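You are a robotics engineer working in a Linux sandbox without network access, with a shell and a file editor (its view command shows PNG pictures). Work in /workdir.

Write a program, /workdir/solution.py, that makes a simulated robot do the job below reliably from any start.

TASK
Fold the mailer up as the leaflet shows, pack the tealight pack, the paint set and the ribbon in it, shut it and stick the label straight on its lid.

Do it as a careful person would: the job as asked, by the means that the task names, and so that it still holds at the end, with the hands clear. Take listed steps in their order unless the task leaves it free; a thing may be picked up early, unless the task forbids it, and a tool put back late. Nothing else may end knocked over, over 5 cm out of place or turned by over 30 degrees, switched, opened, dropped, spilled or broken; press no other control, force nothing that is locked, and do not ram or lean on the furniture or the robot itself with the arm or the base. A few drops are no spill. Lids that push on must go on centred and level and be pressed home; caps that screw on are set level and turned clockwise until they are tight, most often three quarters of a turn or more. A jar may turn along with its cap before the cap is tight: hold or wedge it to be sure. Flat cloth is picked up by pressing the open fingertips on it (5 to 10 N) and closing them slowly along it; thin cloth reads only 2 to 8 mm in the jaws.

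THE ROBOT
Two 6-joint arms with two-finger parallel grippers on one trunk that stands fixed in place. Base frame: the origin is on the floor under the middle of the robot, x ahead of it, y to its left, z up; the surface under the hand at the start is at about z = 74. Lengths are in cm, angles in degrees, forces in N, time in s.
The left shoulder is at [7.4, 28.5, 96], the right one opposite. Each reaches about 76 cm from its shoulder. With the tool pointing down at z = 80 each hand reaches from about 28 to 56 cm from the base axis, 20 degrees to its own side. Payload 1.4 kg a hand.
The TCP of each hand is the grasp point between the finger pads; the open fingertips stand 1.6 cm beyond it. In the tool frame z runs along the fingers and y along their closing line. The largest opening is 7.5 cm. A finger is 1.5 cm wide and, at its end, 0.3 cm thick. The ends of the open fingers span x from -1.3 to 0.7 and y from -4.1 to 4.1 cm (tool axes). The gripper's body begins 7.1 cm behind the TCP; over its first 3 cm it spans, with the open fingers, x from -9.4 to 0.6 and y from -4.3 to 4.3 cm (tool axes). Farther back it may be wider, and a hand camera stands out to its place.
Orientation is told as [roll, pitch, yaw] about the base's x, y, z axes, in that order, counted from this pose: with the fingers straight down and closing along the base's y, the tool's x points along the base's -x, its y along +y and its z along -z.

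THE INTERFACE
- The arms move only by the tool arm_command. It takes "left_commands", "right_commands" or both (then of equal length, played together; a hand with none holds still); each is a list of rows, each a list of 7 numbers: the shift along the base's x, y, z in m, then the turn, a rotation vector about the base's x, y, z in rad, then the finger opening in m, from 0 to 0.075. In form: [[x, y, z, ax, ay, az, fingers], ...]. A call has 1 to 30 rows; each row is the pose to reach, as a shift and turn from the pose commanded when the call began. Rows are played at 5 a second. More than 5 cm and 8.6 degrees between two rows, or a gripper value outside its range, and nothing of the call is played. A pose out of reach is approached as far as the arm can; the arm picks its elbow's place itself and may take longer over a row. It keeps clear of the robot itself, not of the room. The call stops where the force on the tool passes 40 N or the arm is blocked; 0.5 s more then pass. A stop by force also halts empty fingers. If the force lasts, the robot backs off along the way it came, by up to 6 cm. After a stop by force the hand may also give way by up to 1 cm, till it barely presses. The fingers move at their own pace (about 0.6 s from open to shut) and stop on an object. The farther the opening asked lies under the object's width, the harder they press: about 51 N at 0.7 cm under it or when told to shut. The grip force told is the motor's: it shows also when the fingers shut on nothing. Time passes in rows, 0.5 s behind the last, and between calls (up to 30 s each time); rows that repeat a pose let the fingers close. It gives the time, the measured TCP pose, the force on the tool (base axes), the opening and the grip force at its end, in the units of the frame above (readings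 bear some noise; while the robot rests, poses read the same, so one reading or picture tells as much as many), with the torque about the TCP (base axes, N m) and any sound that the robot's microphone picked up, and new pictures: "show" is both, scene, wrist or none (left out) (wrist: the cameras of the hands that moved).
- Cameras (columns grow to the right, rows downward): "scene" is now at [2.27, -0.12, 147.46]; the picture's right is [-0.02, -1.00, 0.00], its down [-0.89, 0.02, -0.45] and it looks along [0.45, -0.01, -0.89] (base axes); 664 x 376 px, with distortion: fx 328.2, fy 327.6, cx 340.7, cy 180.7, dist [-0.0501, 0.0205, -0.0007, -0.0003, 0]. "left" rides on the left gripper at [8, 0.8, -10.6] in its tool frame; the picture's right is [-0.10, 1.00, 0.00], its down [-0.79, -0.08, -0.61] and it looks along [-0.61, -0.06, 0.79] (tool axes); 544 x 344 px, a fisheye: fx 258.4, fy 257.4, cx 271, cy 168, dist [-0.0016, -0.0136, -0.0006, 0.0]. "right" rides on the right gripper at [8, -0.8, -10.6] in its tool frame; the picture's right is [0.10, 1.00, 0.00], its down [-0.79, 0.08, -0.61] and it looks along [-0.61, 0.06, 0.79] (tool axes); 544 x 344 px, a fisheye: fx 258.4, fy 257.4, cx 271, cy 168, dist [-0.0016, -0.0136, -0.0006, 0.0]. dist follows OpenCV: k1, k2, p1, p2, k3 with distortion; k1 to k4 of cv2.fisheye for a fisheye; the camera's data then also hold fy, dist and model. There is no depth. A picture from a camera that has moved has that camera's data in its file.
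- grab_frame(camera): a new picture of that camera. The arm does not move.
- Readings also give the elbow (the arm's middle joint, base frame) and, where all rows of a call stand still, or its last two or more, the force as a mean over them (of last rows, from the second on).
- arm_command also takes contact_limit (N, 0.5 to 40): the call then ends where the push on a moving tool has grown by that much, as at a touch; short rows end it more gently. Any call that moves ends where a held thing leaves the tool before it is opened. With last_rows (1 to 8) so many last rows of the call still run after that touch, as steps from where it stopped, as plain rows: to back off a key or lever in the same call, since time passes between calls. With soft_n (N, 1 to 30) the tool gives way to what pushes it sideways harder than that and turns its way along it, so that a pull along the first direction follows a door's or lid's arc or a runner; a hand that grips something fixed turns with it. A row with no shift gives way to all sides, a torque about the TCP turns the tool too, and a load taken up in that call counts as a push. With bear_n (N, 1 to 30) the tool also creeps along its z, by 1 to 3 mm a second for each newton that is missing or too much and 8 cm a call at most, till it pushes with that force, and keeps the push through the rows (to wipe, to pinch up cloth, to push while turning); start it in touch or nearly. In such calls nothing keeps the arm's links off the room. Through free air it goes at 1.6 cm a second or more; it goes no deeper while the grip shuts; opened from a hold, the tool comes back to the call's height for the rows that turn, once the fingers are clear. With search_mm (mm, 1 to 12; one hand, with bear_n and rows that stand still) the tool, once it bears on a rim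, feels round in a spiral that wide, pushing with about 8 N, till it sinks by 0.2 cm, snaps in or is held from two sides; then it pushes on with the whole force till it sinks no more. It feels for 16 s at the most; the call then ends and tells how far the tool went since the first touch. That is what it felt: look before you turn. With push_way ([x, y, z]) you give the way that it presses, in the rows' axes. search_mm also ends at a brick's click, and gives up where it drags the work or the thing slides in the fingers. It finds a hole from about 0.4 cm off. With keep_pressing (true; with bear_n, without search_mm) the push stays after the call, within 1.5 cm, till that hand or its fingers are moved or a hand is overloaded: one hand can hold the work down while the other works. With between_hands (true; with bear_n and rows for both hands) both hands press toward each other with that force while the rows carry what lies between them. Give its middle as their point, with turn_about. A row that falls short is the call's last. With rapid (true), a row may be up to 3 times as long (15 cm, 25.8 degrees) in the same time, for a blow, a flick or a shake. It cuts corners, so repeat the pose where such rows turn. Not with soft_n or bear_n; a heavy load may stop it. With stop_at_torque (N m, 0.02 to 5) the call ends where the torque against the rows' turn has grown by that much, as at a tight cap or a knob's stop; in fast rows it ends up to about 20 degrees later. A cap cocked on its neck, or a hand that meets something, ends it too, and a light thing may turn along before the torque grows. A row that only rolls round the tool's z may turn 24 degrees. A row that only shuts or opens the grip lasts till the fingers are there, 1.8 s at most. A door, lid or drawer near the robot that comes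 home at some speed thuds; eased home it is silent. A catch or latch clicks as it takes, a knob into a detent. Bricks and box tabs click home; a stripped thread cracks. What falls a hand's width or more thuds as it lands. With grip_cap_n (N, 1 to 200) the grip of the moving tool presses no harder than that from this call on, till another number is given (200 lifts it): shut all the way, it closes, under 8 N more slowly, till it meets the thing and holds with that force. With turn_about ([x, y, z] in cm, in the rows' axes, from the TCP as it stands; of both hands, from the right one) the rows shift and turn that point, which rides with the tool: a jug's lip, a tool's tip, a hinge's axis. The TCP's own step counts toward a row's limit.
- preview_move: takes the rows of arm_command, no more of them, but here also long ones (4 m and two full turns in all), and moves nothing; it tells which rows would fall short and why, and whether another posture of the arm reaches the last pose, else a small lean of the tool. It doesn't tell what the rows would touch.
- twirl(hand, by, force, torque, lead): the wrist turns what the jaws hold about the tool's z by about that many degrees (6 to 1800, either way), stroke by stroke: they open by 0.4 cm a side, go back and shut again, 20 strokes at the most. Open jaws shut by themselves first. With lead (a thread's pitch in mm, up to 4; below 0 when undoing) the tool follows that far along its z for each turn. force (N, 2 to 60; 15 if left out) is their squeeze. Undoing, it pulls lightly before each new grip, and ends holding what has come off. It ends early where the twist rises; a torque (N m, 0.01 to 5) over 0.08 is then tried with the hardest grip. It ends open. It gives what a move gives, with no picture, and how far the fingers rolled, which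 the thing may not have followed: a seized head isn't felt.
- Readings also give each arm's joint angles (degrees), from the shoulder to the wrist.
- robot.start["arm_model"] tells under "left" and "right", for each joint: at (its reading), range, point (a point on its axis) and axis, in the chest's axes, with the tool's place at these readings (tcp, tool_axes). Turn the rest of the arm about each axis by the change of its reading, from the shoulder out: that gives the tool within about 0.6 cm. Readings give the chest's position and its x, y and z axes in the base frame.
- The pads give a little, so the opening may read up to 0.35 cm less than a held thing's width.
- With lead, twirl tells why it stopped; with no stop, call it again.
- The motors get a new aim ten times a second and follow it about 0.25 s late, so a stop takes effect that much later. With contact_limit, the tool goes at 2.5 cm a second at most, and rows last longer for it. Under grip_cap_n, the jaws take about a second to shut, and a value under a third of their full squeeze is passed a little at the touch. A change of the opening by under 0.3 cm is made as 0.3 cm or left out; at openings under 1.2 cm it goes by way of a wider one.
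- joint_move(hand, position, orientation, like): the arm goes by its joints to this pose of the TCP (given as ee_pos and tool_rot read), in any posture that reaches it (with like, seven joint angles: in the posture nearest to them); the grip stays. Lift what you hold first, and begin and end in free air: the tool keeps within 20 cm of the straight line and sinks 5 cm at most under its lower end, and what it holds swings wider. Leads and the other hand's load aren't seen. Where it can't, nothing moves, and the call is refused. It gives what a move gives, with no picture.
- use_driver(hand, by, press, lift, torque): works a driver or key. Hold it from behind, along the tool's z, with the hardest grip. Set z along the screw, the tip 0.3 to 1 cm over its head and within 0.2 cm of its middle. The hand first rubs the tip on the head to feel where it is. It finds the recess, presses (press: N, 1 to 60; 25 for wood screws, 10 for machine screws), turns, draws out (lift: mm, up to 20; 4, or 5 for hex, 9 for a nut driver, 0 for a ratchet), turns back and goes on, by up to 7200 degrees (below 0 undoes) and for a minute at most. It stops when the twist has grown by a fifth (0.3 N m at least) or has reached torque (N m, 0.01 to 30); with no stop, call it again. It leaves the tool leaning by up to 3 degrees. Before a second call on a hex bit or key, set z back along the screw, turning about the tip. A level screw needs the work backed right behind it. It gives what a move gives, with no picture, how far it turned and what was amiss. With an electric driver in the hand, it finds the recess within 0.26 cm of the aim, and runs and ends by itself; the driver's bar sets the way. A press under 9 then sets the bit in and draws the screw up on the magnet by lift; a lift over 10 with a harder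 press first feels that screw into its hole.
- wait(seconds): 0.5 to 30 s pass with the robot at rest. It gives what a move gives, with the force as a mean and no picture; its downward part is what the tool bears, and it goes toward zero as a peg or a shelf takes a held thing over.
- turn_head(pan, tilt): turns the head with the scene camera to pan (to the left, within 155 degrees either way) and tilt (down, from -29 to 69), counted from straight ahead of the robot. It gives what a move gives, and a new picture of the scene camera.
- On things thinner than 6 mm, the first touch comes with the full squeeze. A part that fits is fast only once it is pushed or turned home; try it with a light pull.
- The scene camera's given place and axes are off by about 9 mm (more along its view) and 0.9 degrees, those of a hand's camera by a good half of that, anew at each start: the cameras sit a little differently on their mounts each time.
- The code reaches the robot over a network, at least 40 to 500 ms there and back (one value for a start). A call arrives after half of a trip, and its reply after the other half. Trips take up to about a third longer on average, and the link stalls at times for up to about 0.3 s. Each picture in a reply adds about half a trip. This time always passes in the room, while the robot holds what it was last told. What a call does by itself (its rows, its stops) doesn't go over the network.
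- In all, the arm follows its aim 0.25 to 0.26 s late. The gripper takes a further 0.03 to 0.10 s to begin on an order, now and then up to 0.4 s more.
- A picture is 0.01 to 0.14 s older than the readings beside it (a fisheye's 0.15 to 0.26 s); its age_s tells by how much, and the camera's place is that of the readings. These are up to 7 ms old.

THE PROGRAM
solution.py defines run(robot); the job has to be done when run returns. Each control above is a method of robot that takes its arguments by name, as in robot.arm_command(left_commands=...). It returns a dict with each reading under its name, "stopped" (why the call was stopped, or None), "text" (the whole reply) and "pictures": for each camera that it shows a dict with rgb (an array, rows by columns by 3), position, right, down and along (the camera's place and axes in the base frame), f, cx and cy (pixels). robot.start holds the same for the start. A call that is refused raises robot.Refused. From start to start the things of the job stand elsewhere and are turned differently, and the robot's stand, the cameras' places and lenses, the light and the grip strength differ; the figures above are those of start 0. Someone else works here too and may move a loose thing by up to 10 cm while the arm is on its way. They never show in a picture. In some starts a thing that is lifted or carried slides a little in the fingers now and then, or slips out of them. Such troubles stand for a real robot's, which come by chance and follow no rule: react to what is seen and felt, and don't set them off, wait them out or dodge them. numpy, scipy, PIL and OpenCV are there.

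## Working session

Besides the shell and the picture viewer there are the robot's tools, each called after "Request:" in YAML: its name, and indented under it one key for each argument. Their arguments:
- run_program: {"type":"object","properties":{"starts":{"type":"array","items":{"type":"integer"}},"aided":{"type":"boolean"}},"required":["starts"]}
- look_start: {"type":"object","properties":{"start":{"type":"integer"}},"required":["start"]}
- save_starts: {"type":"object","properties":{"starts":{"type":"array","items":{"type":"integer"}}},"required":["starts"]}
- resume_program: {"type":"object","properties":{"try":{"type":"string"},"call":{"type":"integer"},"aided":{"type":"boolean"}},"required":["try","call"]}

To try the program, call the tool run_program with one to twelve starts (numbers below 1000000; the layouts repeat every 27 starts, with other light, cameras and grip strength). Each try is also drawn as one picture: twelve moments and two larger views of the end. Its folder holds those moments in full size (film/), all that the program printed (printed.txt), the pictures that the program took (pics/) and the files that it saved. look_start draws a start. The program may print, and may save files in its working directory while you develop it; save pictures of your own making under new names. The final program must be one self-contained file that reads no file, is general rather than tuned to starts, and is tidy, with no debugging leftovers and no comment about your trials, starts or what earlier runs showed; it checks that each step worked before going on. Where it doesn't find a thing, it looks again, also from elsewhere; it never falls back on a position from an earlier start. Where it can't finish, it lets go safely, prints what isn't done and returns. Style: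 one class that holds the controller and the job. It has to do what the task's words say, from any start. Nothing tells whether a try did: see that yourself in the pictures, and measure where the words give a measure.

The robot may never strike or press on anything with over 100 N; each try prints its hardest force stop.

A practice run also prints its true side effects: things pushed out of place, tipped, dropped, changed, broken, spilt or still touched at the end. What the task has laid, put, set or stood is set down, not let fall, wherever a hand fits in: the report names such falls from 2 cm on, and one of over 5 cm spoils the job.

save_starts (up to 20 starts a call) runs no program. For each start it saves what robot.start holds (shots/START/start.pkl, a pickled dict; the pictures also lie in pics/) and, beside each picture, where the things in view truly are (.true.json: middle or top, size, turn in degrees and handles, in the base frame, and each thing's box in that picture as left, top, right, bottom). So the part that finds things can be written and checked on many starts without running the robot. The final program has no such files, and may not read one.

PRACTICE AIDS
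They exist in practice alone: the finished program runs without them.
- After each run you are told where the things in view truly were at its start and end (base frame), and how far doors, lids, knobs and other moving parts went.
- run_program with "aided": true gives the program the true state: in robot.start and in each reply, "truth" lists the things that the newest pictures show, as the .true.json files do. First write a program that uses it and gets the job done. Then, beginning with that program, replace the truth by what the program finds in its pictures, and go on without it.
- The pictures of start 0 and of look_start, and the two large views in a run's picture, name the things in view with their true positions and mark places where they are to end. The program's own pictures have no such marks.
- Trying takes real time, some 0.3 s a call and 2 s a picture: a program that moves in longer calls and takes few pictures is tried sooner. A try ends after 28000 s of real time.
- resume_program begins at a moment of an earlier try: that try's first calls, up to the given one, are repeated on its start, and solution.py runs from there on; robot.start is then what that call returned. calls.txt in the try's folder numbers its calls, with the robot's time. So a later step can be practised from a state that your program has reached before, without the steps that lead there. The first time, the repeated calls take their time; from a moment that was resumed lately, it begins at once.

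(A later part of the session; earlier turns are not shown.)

```bash
cd /workdir; wc -l src/*.py; cat src/1_head.py src/2_motion.py
```

```text
  146 src/1_head.py
  242 src/2_motion.py
  390 src/3_sight.py
  288 src/4_fold.py
  103 src/5_pack.py
   89 src/6_lid.py
  100 src/7_label.py
   10 src/8_job.py
 1368 total
"""Folds a roll-end mailer from its flat blank, packs three things in it, shuts it and labels its lid.

Lengths are in cm, angles in degrees and forces in N. The mailer's frame has its origin on the table under the middle
of the base panel, u toward the lid and v to the left. A waypoint is a dict with the fingertips' place (tip), the
tool's axes (rot), the opening (grip) and the force and torque that the soft arm is to exert there (push).
"""
import re
from types import SimpleNamespace

import cv2
import numpy as np
from scipy.ndimage import map_coordinates
from scipy.optimize import least_squares, minimize
from scipy.spatial.transform import Rotation

HANDS = ("left", "right")
SIDE = {"left": 1, "right": -1}
OTHER = {"left": "right", "right": "left"}
UP = np.array([0.0, 0.0, 1.0])
TABLE = 74.0

JOINTS = [0, 1, 3, 4, 5, 6]
DOWN = np.diag([-1.0, 1.0, -1.0])
TIP = np.array([0.0, 0.0, 1.6])
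WRIST = np.array([4.4, 0.0, 16.63])
UPPER_ARM, FOREARM = 26.4, np.hypot(6, 24.5)
TIP_CORNERS = np.array([[0.67, 3.95, 1.6], [0.67, -3.95, 1.6]])
FRICTION = np.array([0.17, 0.68, 0.45, 0.3, 0.35, 0.33])
STIFFNESS = np.array([80.0, 80.0, 80.0, 10.0, 10.0, 10.0])

CARD = 0.29
LID_TOP = 6.6
# Panels of the flat blank: parent, the way from the crease to the free edge, corners (the first lies on the crease).
PANELS = {
    "base": (None, None, [(-5.62, -9.82), (5.62, -9.82), (5.62, 9.82), (-5.62, 9.82)]),
    "front": ("base", (-1, 0), [(-5.62, -9.45), (-11.85, -9.45), (-11.85, 9.45), (-5.62, 9.45)]),
    "back": ("base", (1, 0), [(5.62, -9.45), (11.93, -9.45), (11.93, 9.45), (5.62, 9.45)]),
    "lid": ("back", (1, 0), [(11.93, -8.62), (22.95, -8.62), (22.95, 8.62), (11.93, 8.62)]),
    "tuck": ("lid", (1, 0), [(22.95, -8.2), (27, -8.2), (28.1, -7.6), (28.55, -6.4), (28.55, 6.4), (28.1, 7.6),
                             (27, 8.2), (22.95, 8.2)])}
SIDE_PANELS = {
    "front_ear": ("front", [(-5.9, 9.45), (-5.9, 14.6), (-10.3, 14.6), (-11.6, 12.2), (-11.6, 9.45)]),
    "back_ear": ("back", [(5.9, 9.45), (5.9, 14.6), (10.3, 14.6), (11.7, 12.2), (11.7, 9.45)]),
    "wing": ("lid", [(12.2, 8.62), (13.2, 10.8), (15, 12.7), (17.5, 13.8), (20.5, 13.8), (22.6, 8.62)]),
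    "outer": ("base", [(-5.65, 9.82), (-5.65, 16.14), (5.65, 16.14), (5.65, 9.82)]),
    "top": ("{}_outer", [(-5.5, 16.14), (-5.3, 16.83), (5.3, 16.83), (5.5, 16.14)]),
    "inner": ("{}_top", [(-5.3, 16.83), (-5.1, 22.9), (5.1, 22.9), (5.3, 16.83)])}
PANELS.update({f"{hand}_{name}": (parent.format(hand), (0, side), [(u, side * v) for u, v in corners])
               for hand, side in SIDE.items() for name, (parent, corners) in SIDE_PANELS.items()})
RIMS = {name: np.vstack([np.linspace(a, b, int(np.hypot(*np.subtract(b, a)) / 0.6) + 1, endpoint=False)
                         for a, b in zip(corners, np.roll(corners, -1, 0))])
        for name, (_, _, corners) in PANELS.items()}
FLAT = np.vstack(list(RIMS.values()))
# Points of the table that have to be free to fold the right side and the left side, and to pack and shut the mailer.
ROOM_RIGHT = np.vstack([FLAT[FLAT[:, 0] > -4], [(u, -22) for u in (10, 15, 20)]])
ROOM_LEFT = np.array([(u, 26.5) for u in range(-3, 21, 3)] + [(u, -11) for u in (-3, 0, 3, 6)])
ROOM_TRAY = np.array([(u, v) for u in (-3, 0, 3, 6) for v in (-11, 11)])

# Each thing's size and the height that it is expected to lie at; for those to pack, their place across the mailer and
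# the tool's outward lean there.
SIZES = {"tealight pack": (8.2, 4.2, 2.0), "paint set": (8.8, 3.2, 2.0), "ribbon": (5.2, 5.2, 1.8),
         "label": (6.6, 9.0, 0.0)}
BOARD, FEEDER = 0.9, 7.5
PLACES = {"tealight pack": (5.8, 13), "paint set": (-5.3, -10), "ribbon": (0.1, 0)}


def sin(angle):
    return np.sin(np.radians(angle))


def cos(angle):
    return np.cos(np.radians(angle))


def acos(value):
    return np.degrees(np.arccos(np.clip(value, -1, 1)))


def atan(y, x):
    return np.degrees(np.arctan2(y, x))


def turn(vector):
    """Rotation matrix of a rotation vector."""
    return cv2.Rodrigues(np.radians(np.asarray(vector, float)))[0]


def turn_of(matrix):
    """Rotation vector of a rotation matrix."""
    return Rotation.from_matrix(matrix).as_rotvec(degrees=True)


def rpy(roll, pitch, yaw):
    return turn([0, 0, yaw]) @ turn([0, pitch, 0]) @ turn([roll, 0, 0]) @ DOWN


def facing(z, x):
    """Tool axes with the fingers along z and the camera toward x."""
    x = x - z * (z @ x)
    x = x / np.linalg.norm(x)
    return np.array([x, np.cross(z, x), z]).T


def lean(hand, yaw, out, back):
    """Tool axes with the camera turned outward by yaw and the wrist leaning out and back toward the robot."""
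    return turn([-SIDE[hand] * out, -back, 0]) @ turn([0, 0, -SIDE[hand] * yaw]) @ DOWN


def sideways(hand, out, back):
    """Tool axes of a hand that reaches in from its side, with the jaws closing along u tilted up by back."""
    return turn([0, -back, 0]) @ lean(hand, 90, out, 0)


def label_grip(dip):
    """Tool axes of the left hand that has the label's near left corner between its fingers, dipping forward."""
    return turn([0, dip, 0]) @ turn([0, 0, -35]) @ facing(np.array([1.0, 0, 0]), np.array([0, -1.0, 0]))


def waypoint(tip, rot, grip=0.0, push=(0, 0, 0), **more):
    return dict(tip=np.asarray(tip, float), rot=rot, grip=grip, push=push, **more)


def beside(goal, shift, **more):
    return {**goal, "tip": goal["tip"] + shift, "push": (0, 0, 0), **more}


def backed(goal, distance, **more):
    return beside(goal, -distance * goal["rot"][:, 2], **more)


def rolled(goal, angle, v):
    """The waypoint of a hand that tips the mailer over the line on the table at v."""
    spin = turn([-np.sign(v) * angle, 0, 0])
    return {**goal, "tip": spin @ (goal["tip"] - [0, v, 0]) + [0, v, 0], "rot": spin @ goal["rot"]}


class Job:
    def __init__(self, robot):
        self.robot = robot
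        self.reply = robot.start
        self.arms = {hand: self.make_arm(hand) for hand in HANDS}
        self.scene_error = np.zeros(6)
        self.box = None
        self.angles = {}
        self.clicks = 0

    # ---------------------------------------------------------------- kinematics

    def make_arm(self, hand):
        side = SIDE[hand]
        arm = SimpleNamespace(
            hand=hand, limits=np.array(self.robot.start["arm_model"][hand]["range"])[JOINTS],
            points=np.array([[6, 0, 91.9], [8, 0, 96], [8, 0, 122.4], [2, 0, 146.9], [2, 0, 154.29], [2, 0, 154.29]])
            + [0, 30 * side, 0], axes=np.array([[0, 0, -side], *[[0, 1, 0]] * 3, [-side, 0, 0], [0, 1, 0]], float),
            error=np.zeros(21), lag=np.array([-FRICTION, FRICTION]), way=np.zeros(6),
            grip=min(self.width(hand), 7.5), push=np.zeros(6), held_box=None, sent=self.read_pose(hand))
        arm.q = self.solve(arm, *arm.sent)[0]
        return arm

    @staticmethod
    def fk(arm, q):
        """TCP, tool axes, joint points and joint axes as the motors read them."""
        rot, shift, points, axes = np.eye(3), np.zeros(3), [], []
        for point, axis, angle in zip(arm.points, arm.axes, q):
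            points.append(rot @ point + shift)
            axes.append(rot @ axis)
            rot = rot @ turn(axis * angle)
            shift = points[-1] - rot @ point
        rot = rot @ turn([90 * SIDE[arm.hand], 0, 0])
        return points[-1] + rot @ WRIST, rot, np.array(points), np.array(axes)

    @staticmethod
    def solve(arm, tcp, rot):
        """Joint readings for a pose of the TCP, and the reach that is left."""
        side, wrist = SIDE[arm.hand], tcp - rot @ WRIST - [6, 30 * SIDE[arm.hand], 96]
        swing = atan(wrist[1], wrist[0])
        rot = turn([0, 0, -swing]) @ rot
        pitch, bend = atan(rot[0, 2], rot[2, 2]) % 360, acos(-side * rot[1, 2])
        out, up = np.hypot(*wrist[:2]) - 2 - 7.39 * sin(pitch), wrist[2] - 7.39 * cos(pitch)
        elbow = max(acos((out ** 2 + up ** 2 - UPPER_ARM ** 2 - FOREARM ** 2) / (2 * UPPER_ARM * FOREARM)), 5)
        shoulder = atan(out, up) - atan(FOREARM * sin(elbow), UPPER_ARM + FOREARM * cos(elbow))
        elbow += atan(6, 24.5)
        x = turn([side * bend, 0, 0]) @ turn([0, -pitch, 0]) @ rot[:, 0]
        return (np.array([-side * swing, shoulder, elbow, pitch - shoulder - elbow, bend, atan(-x[2], x[0])]),
                UPPER_ARM + FOREARM - np.hypot(out, up))

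    def true_pose(self, arm, q, error=None):
        """Where the fingertips truly are at these joint readings."""
        error = arm.error if error is None else error
        tcp, rot = self.fk(arm, q + error[:6])[:2]
        mount = turn(error[9:12])
        rot = mount @ rot
        return arm.points[0] + mount @ (tcp - arm.points[0]) + error[6:9] + rot @ (TIP + error[18:21]), rot

    def ik(self, arm, tip, rot):
        """Joint readings that truly put the fingertips at this pose, and about how far it is within reach."""
        error = arm.error
        mount = turn(error[9:12])
        tcp = arm.points[0] + mount.T @ (tip - rot @ (TIP + error[18:21]) - error[6:9] - arm.points[0])
        q, slack = self.solve(arm, tcp, mount.T @ rot)
        q -= error[:6]
        return q, min(slack, np.minimum(q - arm.limits[:, 0], arm.limits[:, 1] - q).min() / 4)

    def margin(self, hand, *goals):
        return min(self.ik(self.arms[hand], goal["tip"], goal["rot"])[1] for goal in goals)

    def read_pose(self, hand):
        return np.array(self.reply[hand + "_ee_pos"]), rpy(*self.reply[hand + "_tool_rot"])

    def read_joints(self, hand):
        return self.solve(self.arms[hand], *self.read_pose(hand))[0]

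    def width(self, hand):
        return self.reply[hand + "_grip_width"]

    def where(self, hand):
        return self.true_pose(self.arms[hand], self.read_joints(hand))[0]

    def aim(self, hand):
        arm = self.arms[hand]
        return waypoint(*self.true_pose(arm, arm.q), arm.grip)

    # ---------------------------------------------------------------- motion

    def command_for(self, arm):
        """The row to command so that the soft joints come to arm.q and push with arm.push."""
        at, rot, points, axes = self.fk(arm, arm.q)
        torque = np.cross(axes, (at + rot @ TIP - points) / 100) @ arm.push[:3] + axes @ arm.push[3:] / 100
        q = arm.q + arm.lag[0] + (arm.lag[1] - arm.lag[0]) * (arm.way + 1) / 2 + np.degrees(torque / STIFFNESS)
        return *self.fk(arm, np.clip(q, arm.limits[:, 0] + 0.5, arm.limits[:, 1] - 0.5))[:2], arm.grip

    def leg(self, arm, goal, step):
        """The rows that a waypoint needs, and the joint readings along a straight or (if free) a swung way to it."""
        tip, rot = self.true_pose(arm, arm.q)
        shift, spin = goal.get("tip", tip) - tip, turn_of(goal.get("rot", rot) @ rot.T)
        pace, first = goal.get("step", step), arm.q

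        def straight(part):
            q, margin = self.ik(arm, tip + part * shift, turn(part * spin) @ rot)
            if margin < -2.5:
                raise RuntimeError(f"the {arm.hand} hand can't reach {np.round(tip + part * shift)}")
            return np.clip(q, arm.limits[:, 0] + 1, arm.limits[:, 1] - 1)

        last = straight(1)
        rows = max(goal.get("rows", 1), np.linalg.norm(shift) / pace, np.linalg.norm(spin) / min(6.0, 4 * pace))
        if goal.get("free"):
            return max(rows, abs(last - first).max() / 7), lambda part: first + part * (last - first)
        return rows, straight

    def move(self, step=2.5, rest=1, frame=None, **paths):
        """Moves one or both hands through waypoints, in the base frame or in the one that frame gives for a hand."""
        options = {key: paths.pop(key) for key in list(paths) if key not in HANDS}
        paths = {hand: path if isinstance(path, list) else [path] for hand, path in paths.items()}
        rows, before = {hand: [] for hand in paths}, {hand: dict(vars(self.arms[hand])) for hand in paths}
        try:
            for index in range(max(map(len, paths.values()))):
                goals = {hand: path[index] if index < len(path) else {} for hand, path in paths.items()}
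                self.add_rows(rows, {hand: self.placed(goal, frame(hand)) if frame else goal
                                     for hand, goal in goals.items()}, step)
        except RuntimeError:
            for hand, state in before.items():
                vars(self.arms[hand]).update(state)
            raise
        self.play({hand: poses + poses[-1:] * rest for hand, poses in rows.items()}, **options)

    def add_rows(self, rows, goals, step):
        legs, count = {}, 1
        for hand, goal in goals.items():
            arm = self.arms[hand]
            needed, joints = self.leg(arm, goal, step)
            extra = np.r_[goal.get("push", arm.push), 0, 0, 0][:6] - arm.push
            legs[hand] = joints, arm.push, extra, arm.grip, goal.get("grip", arm.grip) - arm.grip
            count = max(count, needed, np.linalg.norm(extra[:3]) / 2.5)
        count = int(np.ceil(count - 0.01))
        for part in np.arange(1, count + 1) / count:
            for hand, (joints, push, extra, grip, wider) in legs.items():
                arm, q = self.arms[hand], joints(part)
                arm.way = np.clip(arm.way + (q - arm.q) / 0.1, -1, 1)
                arm.q, arm.push, arm.grip = q, push + part * extra, grip + part * wider
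                rows[hand].append(self.command_for(arm))

    def play(self, rows, **options):
        while len(next(iter(rows.values()))):
            rows, commands = self.in_short_steps(rows), {}
            for hand, poses in rows.items():
                arm = self.arms[hand]
                origin, axes = arm.sent
                commands[hand + "_commands"] = [
                    [*((tcp - origin) / 100), *np.radians(turn_of(rot @ axes.T)), min(max(grip, 0), 7.5) / 100]
                    for tcp, rot, grip in poses[:30]]
                arm.sent = poses[:30][-1][:2]
            self.reply = self.robot.arm_command(**commands, **options)
            self.clicks += sum(heard.count("click") for heard in re.findall("heard:.*", self.reply["text"]))
            stop, done = self.reply["stopped"], 30
            if stop or "short" in self.reply["text"]:
                for hand, arm in self.arms.items():
                    arm.sent = self.read_pose(hand)
                    rows.setdefault(hand, [self.command_for(arm)] * len(poses))
                if not stop or "left the tool" not in stop:
                    for hand, arm in self.arms.items():
                        arm.q, arm.push = self.read_joints(hand), np.zeros(6)
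                    raise RuntimeError(f"a move was cut short: {stop or 'out of reach'}")
                done = max(int(re.search(r"row (\d+)", stop).group(1)) - 1, 0)
            rows = {hand: poses[done:] for hand, poses in rows.items()}

    def in_short_steps(self, rows):
        """Puts further rows between those that lie farther apart than a row can go."""
        last, short = {hand: self.arms[hand].sent for hand in rows}, {hand: [] for hand in rows}
        for poses in zip(*rows.values()):
            steps = [(tcp - last[hand][0], turn_of(rot @ last[hand][1].T)) for hand, (tcp, rot, _) in zip(rows, poses)]
            count = 1 + int(max(max(np.linalg.norm(shift) / 4.8, np.linalg.norm(spin) / 8.2) for shift, spin in steps))
            for hand, (shift, spin), pose in zip(rows, steps, poses):
                short[hand] += [(last[hand][0] + shift * part, turn(spin * part) @ last[hand][1], pose[2])
                                for part in np.arange(1, count + 1) / count]
                last[hand] = pose
        return short

    def settle(self, hand):
        """In free air: learns how far each joint trails and takes out what is left of the miss."""
        arm = self.arms[hand]
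        for _ in range(3):
            if np.linalg.norm(self.where(hand) - self.aim(hand)["tip"]) < 0.1:
                return
            for joint, miss in enumerate(arm.q - self.read_joints(hand)):
                if abs(arm.way[joint]) == 1 and abs(miss) < 1.5:
                    arm.lag[int(arm.way[joint] > 0), joint] += miss
                if abs(miss) > 0.06:
                    arm.way[joint] = np.sign(miss)
            self.play({hand: [self.command_for(arm)] * 2})

    def park(self, *hands):
        self.move(step=4, **{hand: waypoint([30, 42 * SIDE[hand], 96], DOWN, 7.5, free=True) for hand in hands})

    # ---------------------------------------------------------------- the mailer's frame

    @staticmethod
    def at(points, box):
        """Base-frame place of points in the frame that stands on the table at box (x, y, yaw)."""
        return np.asarray(points, float) @ turn([0, 0, box[2]]).T + [box[0], box[1], TABLE]

    def local(self, points):
        return (np.asarray(points, float) - [*self.box[:2], TABLE]) @ turn([0, 0, self.box[2]])

    def placed(self, goal, box):
        spin, goal = turn([0, 0, box[2]]), dict(goal)
        if "tip" in goal:
            goal["tip"], goal["rot"] = self.at(goal["tip"], box), spin @ goal["rot"]
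        if "push" in goal:
            goal["push"] = (np.reshape(goal["push"], (-1, 3)) @ spin.T).ravel()
        return goal

    def box_for(self, hand):
        """The mailer's place; a hand that holds it keeps the one that it took hold in or has carried it to."""
        held = self.arms[hand].held_box
        return self.box if held is None else held

    def work(self, hand=None, path=None, **more):
        """Moves through waypoints in the mailer's frame."""
        self.move(frame=self.box_for, **({hand: path} if hand else {}), **more)

    def drive(self, hand, goal, tolerance=0.5, **more):
        """Goes to a waypoint against a crease, and pushes the harder the farther it falls short."""
        self.work(hand, goal, **more)
        arm = self.arms[hand]
        way = arm.push[:3] / np.linalg.norm(arm.push[:3])
        for _ in range(4):
            miss = (self.aim(hand)["tip"] - self.where(hand)) @ way
            if miss < tolerance:
                return
            self.move(**{hand: dict(push=arm.push[:3] + way * min(1.3 * miss, 2.5))})

    @staticmethod
    def folded(name, points, angles):
        """Mailer-frame place of points of a panel, given as in the flat blank with their height over its middle."""
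        points = np.asarray(points, float)
        while name != "base":
            parent, (du, dv), corners = PANELS[name]
            if angles.get(name):
                crease = np.r_[corners[0], 0]
                points = (points - crease) @ turn(np.array([dv, -du, 0]) * angles[name]).T + crease
            name = parent
        return points + [0, 0, CARD / 2]

    def poke(self, name, u, v, angles, rot, gap, force=0.0, grip=0.0, finger=0, **more):
        """The waypoint where the fingertips, or one of them, push the outside of a panel folded to these angles."""
        point, ahead = self.folded(name, [(u, v, -gap), (u, v, 1 - gap)], angles)
        return waypoint(point + finger * rot[:, 1] * grip / 2, rot, grip, force * (ahead - point), **more)
```

```bash
cd /workdir; cat src/4_fold.py; cat src/8_job.py; cat hook.py; cat exp.py
```

```text
    # ---------------------------------------------------------------- placing the blank, raising the front wall

    def slide_blank(self):
        """Presses the open fingers on the blank and slides it to where there is room to fold it."""
        goal = self.choose_place(ROOM_RIGHT, [np.clip(self.box[0], 38, 40), np.clip(self.box[1], -1, 5)])
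        for _ in range(3):
            if (abs(goal - self.box) < [0.8, 1.0, 4.0]).all():
                return
            hand = "right" if self.box[1] + goal[1] < -6 else "left"
            arm, rot = self.arms[hand], lean(hand, 90, 30, 0)
            touch = waypoint([1, 0, CARD] - 0.65 * rot[:, 0], rot, 7.5, -6 * UP)
            self.approach(hand, beside(touch, 8 * UP, free=True))
            self.work(hand, [beside(touch, UP), {**touch, "step": 1}])
            arm.held_box, self.box = goal, goal
            for _ in range(4):
                self.work(hand, touch, step=1.5, rest=3)
                self.locate()
                if (abs(goal - self.box) < [0.4, 0.5, 2.0]).all():
                    break
                arm.held_box = goal + np.clip(arm.held_box - self.box, [-4, -4, -12], [4, 4, 12])
            arm.held_box = None
            self.work(hand, [touch, beside(touch, UP), beside(touch, 8 * UP)])
            self.stand_by(hand)
            self.locate()
        if (abs(goal - self.box) > [1.5, 2.0, 7.0]).any():
            raise RuntimeError("the blank didn't slide to its place")

    def stand_by(self, *hands):
        self.work(step=4, **{hand: waypoint([-3, 28 * SIDE[hand], 17], lean(hand, 45, 25, 15), free=True)
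                             for hand in hands})

    def approach(self, hand, path, *loose):
        """Brings a hand near the mailer, and follows it if it has been moved meanwhile."""
        for _ in range(3):
            self.work(hand, path, step=3.5, rest=2)
            if self.locate(*loose) < 1.5:
                return

    @staticmethod
    def front_axes(hand, angle):
        """The ways up the front wall, into the mailer and along the crease away from that hand."""
        return np.array([[-cos(angle), 0, sin(angle)], [sin(angle), 0, cos(angle)], [0, -SIDE[hand], 0]])

    def straddle(self, hand, angle, press=0, lift=0, span=6.8, **more):
        """One finger stands on the base just behind the front crease, the other at the front wall's edge."""
        up, into, along = self.front_axes(hand, angle)
        rot, heel = facing(along * sin(25) - into * cos(25), -along), [-5.05, 0, CARD] - 4 * along
        tip, force = heel + up * span / 2 - 0.65 * rot[:, 0], [3 if lift else 0, 0, -press]
        return waypoint(tip, rot, push=np.r_[force, np.cross(heel - tip, force) + [0, lift, 0]], **more)

    def pinch(self, hand, angle, press=0, lift=0, height=3.25, station=6, **more):
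        """The fingers have the front wall between them, press its crease on the table and bend it with lift."""
        up, _, along = self.front_axes(hand, angle)
        force = -press * UP
        return waypoint([-5.62, 0, CARD / 2] - station * along + height * up,
                        facing(along * sin(30) - up * cos(30), -along),
                        push=np.r_[force, np.cross(-height * up, force) + [0, lift, 0]], **more)

    def lift_front_edge(self, hand):
        flat = self.straddle(hand, -3, span=7.2, grip=7.4)
        self.approach(hand, beside(flat, 7 * UP, free=True), "front")
        self.work(hand, beside(flat, 1.5 * UP))
        self.settle(hand)
        self.work(hand, [{**flat, "step": 1}, self.straddle(hand, -3, 20, span=7.2, grip=7.4)])
        self.work(hand, dict(grip=0), rest=6, grip_cap_n=8)
        self.work(hand, [self.straddle(hand, a, 20, min(28, 10 + 2 * a), rows=3) for a in range(3, 40, 6)], rest=10)
        lifted = self.width(hand) > 5
        self.work(hand, self.straddle(hand, 39, 10, grip=7.5), rest=4, grip_cap_n=200)
        self.work(hand, [self.straddle(hand, 39, grip=7.5), beside(self.straddle(hand, 39, grip=7.5), 5 * UP)])
        self.angles["front"] = 25 if lifted else 8
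        self.locate("front")
        return lifted

    def bend_front(self, hand):
        def pinch(*args, **more):
            return self.pinch(hand, *args, **{"station": 4, "height": 3.5, **more})

        under = -0.4 * self.front_axes(hand, 45)[1]
        self.work(hand, [pinch(70, height=10, grip=5), beside(pinch(45, height=8, grip=5), under),
                         beside(pinch(45, grip=5), under, step=1)])
        self.work(hand, pinch(45, 4, 20, rows=5), rest=5)
        pinched = self.width(hand) > 0.12
        if pinched:
            self.work(hand, [pinch(a, 6, 30) for a in range(50, 121, 5)], rest=3)
            self.work(hand, [pinch(a, 2) for a in range(110, 60, -8)])
            self.angles["front"] = 62
        self.work(hand, pinch(62, grip=3.5), rest=3)
        self.work(hand, pinch(62, height=11, grip=3.5))
        return pinched

    def hold_front(self, station=6):
        """The left hand takes the front wall and holds it upright, pressed on the table."""
        for _ in range(3):
            self.approach("left", self.pinch("left", self.angles["front"], height=13, station=station, grip=3,
                                             free=True))
            angle = self.angles["front"]
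            self.work("left", self.pinch("left", angle, height=7.3, station=station, grip=3))
            self.settle("left")
            self.work("left", [self.pinch("left", angle, station=station, grip=3, step=1.5), dict(grip=0, rows=2)],
                      rest=3)
            if 0.12 < self.width("left") < 0.7:
                self.arms["left"].held_box, self.angles["front"] = self.box, 90
                self.work("left", [self.pinch("left", a, 10, 18 if angle < 80 else 0, station=station)
                                   for a in np.linspace(angle, 90, 3)])
                return
            self.release_front(angle, station)
        raise RuntimeError("the front wall can't be held")

    def release_front(self, angle=90, station=6):
        self.work("left", [self.pinch("left", angle, station=station), dict(grip=3)], rest=2)
        self.work("left", self.pinch("left", angle, height=13, station=station, grip=3))
        self.arms["left"].held_box = None

    def fold_front(self):
        hand = "right" if self.box[1] > 3 else "left"
        self.stand_by(OTHER[hand])
        if not any(self.lift_front_edge(hand) and self.bend_front(hand) for _ in range(4)):
            raise RuntimeError("the front wall's edge can't be lifted")
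        if hand == "right":
            self.stand_by(hand)
        self.locate("front")
        self.hold_front()

    # ---------------------------------------------------------------- back wall, ears and side walls

    def under_lid(self, angle, effort=1):
        """The right fingertips push the lid, and with it the back wall, from behind."""
        radius, yaw, out, back, gap = (np.interp(angle, [23, 45, 65, 90, 120], keys) for keys in (
            [16.2, 12.6, 10.5, 9.8, 8.3], [13, 7, 3, 0, 0], [70, 70, 70, 66, 55], [4, 4, 3, 0, 0],
            [1.6, 1.5, 1.3, 0.9, 0.5]))
        return self.poke("lid", 5.62 + radius, -6, {"back": angle}, turn([0, 0, -yaw]) @ lean("right", 0, out, back),
                         gap, effort * (0.24 * angle + 4.2) / radius)

    def behind_back(self, angle, force):
        out, gap = (np.interp(angle, [90, 120, 150, 165], keys) for keys in ([58, 50, 35, 25], [0.8, 0.5, 0.3, 0.2]))
        return self.poke("back", 10.92, -5, {"back": angle}, lean("right", 0, out, 0), gap, force)

    def fold_back(self):
        """Tips the blank to get under the lid, and bends the back wall so far over that it stays upright."""
        def hold(*args):
            return self.pinch("left", *args)

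        self.work("left", hold(80, 0, 8))
        self.locate()
        under = self.under_lid(23, 0)
        self.work(left=[rolled(hold(80, 0, 8), roll, 14.6) for roll in (8, 16, 24)], right=backed(under, 12, free=True))
        self.work("right", under)
        self.work(left=[rolled(hold(80, 0, 8), 16, 14.6), rolled(hold(82, 0, 10), 8, 14.6), hold(85, 12, 15)],
                  right=[under, under, self.under_lid(23)])
        self.work(left=hold(90, 12, 35), right=[self.under_lid(angle) for angle in (33, 45, 60, 75, 88, 100)])
        self.work(left=[hold(80, 10, 18), hold(65, 8, 5), hold(58, 8, 5), hold(55, 8, 5)],
                  right=[self.under_lid(110), *(self.behind_back(angle, angle / 20) for angle in (120, 130, 140))])
        for angle, force in ((150, 12), (158, 16), (163, 20), (168, 24), (170, 27)):
            self.work("right", self.behind_back(angle, force), rest=3)
            u, _, height = self.local(self.where("right"))
            if atan(height, u - 5.62) > 156.5:
                break
        self.work("right", {}, rest=12)
        self.work(right=[*(self.behind_back(angle, (angle - 80) / 15) for angle in (150, 135, 120, 105)),
                         self.under_lid(85, 0), self.under_lid(65, 0), backed(self.under_lid(65), 10)],
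                  left=[hold(55, 10, 5), hold(58, 10, 5), hold(65, 10, 10), hold(75, 10, 14), hold(90, 10, 18)])
        self.angles.update(back=92, lid=-12, left_back_ear=-33, right_back_ear=-33)
        self.locate("lid", "left_back_ear", "right_back_ear")

    def fold_front_ear(self, hand):
        ear = hand + "_front_ear"

        def push(angle, force=0):
            return self.poke(ear, -8.62, 12.95 * SIDE[hand], {"front": 90, ear: angle}, lean(hand, 90, 25, 0),
                             np.interp(angle, [90, 150], [0.9, 0.5]), force)

        self.approach(hand, backed(push(-25), 9, free=True))
        self.work(hand, [push(-25), *(push(angle, 1 + angle / 70) for angle in [*range(0, 166, 15), 170])], rest=4)
        self.work(hand, [*map(push, (150, 130, 110, 90, 70)), backed(push(70), 9)])
        self.angles[ear] = 90

    def fold_back_ear(self, hand):
        """Swings the ear forward from behind, then takes a new hold to push it round to the inside."""
        ear, v = hand + "_back_ear", 13.25 * SIDE[hand]

        def swing(angle, force=0):
            yaw, out, back, u, gap = (np.interp(angle, [-25, 5, 50, 90], keys) for keys in (
                [0, -10, -15, -15], [55, 52, 52, 56], [0, 0, 3, 8], [6.7, 6.8, 7.4, 8], [1.2, 1.1, 1, 0.9]))
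            return self.poke(ear, u, v, {"back": 89, ear: angle}, lean(hand, yaw, out, back), gap, force)

        def push(angle, force=0):
            out, back, u, wall, gap = (np.interp(angle, [20, 60, 90, 120, 150], keys) for keys in (
                [30, 28, 25, 22, 20], [28, 25, 22, 22, 22], [9, 9, 8.8, 8.4, 7.8], [88, 88, 86, 82, 79],
                [1.5, 1.7, 1.6, 1, 0.5]))
            return self.poke(ear, u, v, {"back": wall, ear: angle}, lean(hand, 100, out, back), gap, force)

        behind = {**swing(-25), "tip": np.array([10.8, 13 * SIDE[hand], 1.5])}
        self.approach(hand, beside(behind, [-5, 10 * SIDE[hand], 9], free=True), "lid")
        self.work(hand, [backed(behind, 8), behind, *(swing(a, 0.5 + a / 70) for a in (-20, 5, 25, 45, 65, 85))], rest=2)
        self.work(hand, [swing(60), swing(30), backed(swing(25), 9), backed(push(20), 9), push(20)])
        self.work(hand, [push(angle, 1 + angle / 70) for angle in (40, 60, 75, 90, 105, 120, 135, 150)], rest=8)
        self.work(hand, [*map(push, (130, 110, 90, 70)), backed(push(70), 8)])
        self.angles[ear] = 90
        if hand == "right":
            self.work(hand, [backed(self.under_lid(55), 14), self.under_lid(55, 0),
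                             *map(self.under_lid, (70, 85, 95))], rest=2)
            self.work(hand, [self.under_lid(80, 0), self.under_lid(65, 0), backed(self.under_lid(65), 10)])
            self.angles["left_back_ear"] = -20
        self.locate("lid")

    @staticmethod
    def wall_grip(hand, height=2.2, press=0, **more):
        """The fingers reach down on both sides of that hand's finished side wall."""
        return waypoint([0, 9.47 * SIDE[hand], height], lean(hand, 0, 0, 27), push=-press * UP, **more)

    def roll_side(self, hand):
        """Tips the mailer to get under the side flap, rolls it over the ears and presses its tabs home."""
        side, holder = SIDE[hand], OTHER[hand]

        def roll(outer, inner, out, grip, gap, force, radius=4.3):
            angles = {hand + "_outer": outer, hand + "_top": inner / 2, hand + "_inner": inner / 2}
            return self.poke(hand + "_inner", -0.5, side * (16.83 + radius), angles, lean(hand, 0, out, 27), gap, force,
                             grip, side, step=1.2)

        if holder == "left":
            tip_up = [rolled(self.pinch(holder, 82, 0, 8), angle, 14.6) for angle in (8, 16)]
            set_down = [rolled(self.pinch(holder, 86, 0, 15), 8, 14.6), self.pinch(holder, 90, 12, 20)]
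        else:
            tip_up = [rolled(self.wall_grip(holder, press=3), angle, -9.97) for angle in (7, 14)]
            set_down = [rolled(self.wall_grip(holder, press=5), 7, -9.97), self.wall_grip(holder, press=10)]
        under = roll(20, 12, 50, 0, 1, 0, 4)
        self.work(**{holder: tip_up, hand: [waypoint([-3, 30 * side, 16], under["rot"], free=True), backed(under, 7)]})
        self.work(hand, under)
        self.work(holder, set_down)
        self.angles.update({f"{hand}_outer": 17, f"{hand}_top": 8, f"{hand}_inner": 7})
        self.locate()
        self.clicks = 0
        self.work(hand, [roll(*keys) for keys in (
            (45, 25, 45, 0, 0.8, 0.8), (70, 40, 35, 0, 0.6, 1.2), (88, 55, 25, 2, 0.4, 1.6), (90, 80, 20, 6, 0.3, 2),
            (90, 105, 15, 5.8, 0.3, 2), (90, 130, 10, 4.6, 0.3, 1))])
        self.work(hand, self.wall_grip(hand, 2.2, 3, grip=3.8), rest=2)
        for squeeze in (9, 12, 15):
            self.work(hand, self.wall_grip(hand, 2.2, 3), rest=6, grip_cap_n=squeeze)
            self.work(hand, self.wall_grip(hand, 0.6, 1.5 * squeeze + 3), rest=3)
            self.work(hand, self.wall_grip(hand, 0.8, 3), rest=2, grip_cap_n=200)
            if self.clicks:
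                break
            self.work(hand, [self.wall_grip(hand, 0.8, grip=1.8), self.wall_grip(hand, 2.4, grip=1.8)])
        else:
            raise RuntimeError(f"the {hand} wall's tabs didn't click home")
        self.work(hand, self.wall_grip(hand, 0.8, grip=3), rest=2)
        top = waypoint([0, 9.4 * side, 7.5], lean(hand, 0, 0, 27))
        self.work(hand, [self.wall_grip(hand, 7.5, grip=3), top], rest=3)
        self.work(hand, [beside(top, -0.9 * UP, push=-12 * UP), {}, top])
        self.angles.update({f"{hand}_{name}": 90 for name in ("outer", "top", "inner")})

    def carry_tray(self, goal):
        """The right hand takes the finished wall, carries the mailer to the goal and presses it on the table."""
        for _ in range(3):
            self.approach("right", self.wall_grip("right", 9, grip=3, free=True), "lid")
            self.work("right", self.wall_grip("right", grip=3, step=1.5))
            self.work("right", self.wall_grip("right"), rest=3)
            if 0.5 < self.width("right") < 1.3:
                self.work("right", self.wall_grip("right", 2.8))
                self.box = self.arms["right"].held_box = goal
                self.work("right", [self.wall_grip("right", 2.8, step=1.5), self.wall_grip("right", press=10)], rest=2)
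                self.locate("lid")
                return
            self.let_go_of_tray()
        raise RuntimeError("the side wall can't be held")

    def let_go_of_tray(self):
        self.work("right", [self.wall_grip("right"), dict(grip=3)], rest=2)
        self.work("right", self.wall_grip("right", 10, grip=3))
        self.arms["right"].held_box = None

    def change_hands(self):
        self.release_front()
        self.stand_by(*HANDS)
        self.carry_tray(self.choose_place(ROOM_LEFT, [self.box[0], np.clip(self.box[1], -6, 2)]))

    def place_tray(self):
        """Sets the finished tray where both arms reach it well."""
        self.stand_by("left")
        self.let_go_of_tray()
        self.stand_by("right")
        goal = self.choose_place(ROOM_TRAY, [self.box[0], np.clip(self.box[1], -6, -1)])
        self.locate("lid")
        if (abs(goal - self.box) > [1.5, 2, 5]).any():
            self.carry_tray(goal)
            self.let_go_of_tray()
            self.stand_by("right")

    # ---------------------------------------------------------------- the job

    def steps(self):
        return [("find the mailer", self.survey), ("slide", self.slide_blank), ("front", self.fold_front),
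                ("rfe", lambda: self.fold_front_ear("right")), ("back", self.fold_back),
                ("rbe", lambda: self.fold_back_ear("right")), ("rside", lambda: self.roll_side("right")),
                ("change", self.change_hands), ("lfe", lambda: self.fold_front_ear("left")),
                ("lbe", lambda: self.fold_back_ear("left")), ("lside", lambda: self.roll_side("left")),
                ("letgo", self.place_tray), *((name[:3], lambda name=name: self.pack(name)) for name in PLACES),
                ("flaps", self.fold_lid_flaps), ("shut", self.shut_lid), ("label", self.stick_label)]


# ======================================================== development hook
import pickle, sys, time, traceback
np.set_printoptions(suppress=True, linewidth=170, precision=2)
SHORT = {'front wall':'F','back wall':'B','lid':'L','tuck flap':'T','left front ear':'lfe','right front ear':'rfe','left back ear':'lbe','right back ear':'rbe','left outer wall':'lo','right outer wall':'ro','left wall top':'lt','right wall top':'rt','left inner wall':'li','right inner wall':'ri','left lid wing':'lw','right lid wing':'rw'}
PIV = {'F': (-5.62, 0), 'B': (5.62, 0), 'lo': (0, 9.82), 'ro': (0, -9.82)}
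def log(*a):
    with open('log.txt', 'a') as f: print(*a, file=f)
def truebox(truth):
    T = {t['name']: t for t in truth}; m = T.get('mailer')
    if not m: return None
    A = {SHORT[n[7:]]: t for n, t in T.items() if n[7:] in SHORT}
    y = [atan(A[k]['axis'][1], A[k]['axis'][0]) + o for k, o in (('F', -90), ('B', 90), ('L', 90), ('lo', 0), ('ro', 180)) if k in A]
    return np.array([*m['centre'][:2], np.mean([(a + 180) % 360 - 180 for a in y]) if y else (m['yaw'] + 270) % 360 - 180])
class Counted:
    def __init__(s, robot, n=0): s._r = robot; s.n = n; s.start = robot.start; s.Refused = robot.Refused; s.truth = robot.start.get('truth') or []
    def __getattr__(s, name):
        f = getattr(s._r, name)
        def call(**k):
            o = f(**k); s.n += 1
            if o.get('truth'): s.truth = o['truth']
            return o
        return call
class Dev(Job):
    gauge = np.zeros(3); last = {}; known = {}
    def caller(s):
        f = sys._getframe(1)
        while f.f_code.co_name in ('move', 'work', 'play', 'drive', 'settle', 'tell', 'approach', 'look', 'locate', 'stand_by', 'park', '<genexpr>', '<lambda>'): f = f.f_back
        return f'{f.f_code.co_name}:{f.f_lineno}'
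    def tell(s, hands=(), tag=''):
        T = {t['name']: t for t in s.robot.truth}; A = {SHORT[n[7:]]: round(t['now']) for n, t in T.items() if n[7:] in SHORT}
        ch = {k: v for k, v in A.items() if abs(v - s.last.get(k, 0)) > 1.5}; s.last = {**s.last, **ch}; s.known = {**s.known, **A}
        b = truebox(s.robot.truth); box = ''
        if b is not None and s.box is not None:
            d = b - s.gauge - s.box; box = 'd[%.1f,%.1f,%.0f]' % tuple(d) + (' tilt%d' % T['mailer']['tilt'] if T['mailer']['tilt'] > 1 else '')
        H = ' '.join(f"{h[0].upper()}{(s.local(s.where(h)) if s.box is not None else s.where(h)).round(1).tolist()}F{np.array(s.reply[h + '_wrist_force']).round().astype(int).tolist()}g{s.width(h):.1f}".replace(' ', '') for h in hands)
        log(f"[{s.robot.n}] {s.caller()} {tag}", ' '.join(f'{k}={v}' for k, v in ch.items()), '|', box, H, *re.findall('heard:.*', s.reply['text']) if hands else '', s.reply['stopped'] or '')
    def play(s, rows, **k):
        try: super().play(rows, **k)
        finally:
            if s.caller()[:6] != 'settle' and sys._getframe(1).f_code.co_name != 'settle': s.tell(list(rows))
        for c in WATCH.get(s.caller().split(':')[0], ()): s.look(c)
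    def move(s, **k):
        P = {h: (k[h] if isinstance(k[h], list) else [k[h]]) for h in HANDS if h in k}
        if s.caller().split(':')[0] not in WATCH: return super().move(**k)
        n = max(map(len, P.values()))
        for i in range(n): super().move(**{**k, **{h: p[i] if i < len(p) else {} for h, p in P.items()}, **({} if i == n - 1 else {'rest': 0})})
    def look(s, name='scene'):
        c = super().look(name)
        pickle.dump(dict(camera=c, box=s.box, angles=s.angles, truth=s.robot.truth, gauge=s.gauge, known=s.known), open(f'snap_{s.robot.n:03d}_{s.caller().split(":")[0]}_{name}.pkl', 'wb'))
        return c
    def fit_mailer(s, camera, loose, reach):
        f = super().fit_mailer(camera, loose, reach); b = truebox(s.robot.truth)
        if f and (loose or abs(f.x[:3] / [1, 1, 4]).max() > .3 or f.wrong > 15 or b is None or abs((f.box - b + s.gauge) / [1, 1, 4]).max() > .3): log('    fit', reach, 'moved', f.x[:3], 'err', f.box - (b - s.gauge) if b is not None else '', {k: round(f.angles[k]) for k in loose}, f.matched, f.wrong)
        if not f: log('    fit none')
        return f
    def calibrate(s, *a):
        ok = super().calibrate(*a); b = truebox(s.robot.truth)
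        if ok and b is not None: s.gauge = b - s.box
        log('calibrated', ok, s.box, 'gauge', s.gauge); return ok
    def save(s, name):
        pickle.dump(dict(n=s.robot.n, job={k: v for k, v in s.__dict__.items() if k not in ('robot', 'reply')}), open('ck_' + name + '.pkl', 'wb'))
        log(f"== {name} call {s.robot.n} t={s.reply['time_s']:.0f} cpu={time.process_time():.0f}", s.box, ' '.join(f'{k}={v}' for k, v in s.known.items() if abs(v) > 2))
def run(robot):
    j = Dev(Counted(robot))
    try:
        if RESUME:
            st = pickle.load(open(RESUME[0], 'rb')); j.__dict__.update(st['job']); j.robot.n = st['n']; fix(j)
        steps = j.steps(); names = [n for n, _ in steps]
        for name, step in steps[names.index(RESUME[1]) if RESUME else 0:]:
            j.save(name.replace(' ', '_'))
            if name == UNTIL: break
            step()
        else: j.save('end')
        extra(j)
    except Exception:
        log('FAILED', [f'{f.name}:{f.lineno}' for f in traceback.extract_tb(sys.exc_info()[2])], repr(sys.exc_info()[1]))
        try: j.look()
        except Exception: pass
RESUME = None; UNTIL = None; WATCH = {}
def extra(j): pass
def fix(j): pass
RESUME=('/workdir/runs/075_start5/ck_rside.pkl','rside')
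def fix(j): j.angles.update(back=92,lid=-12)
```

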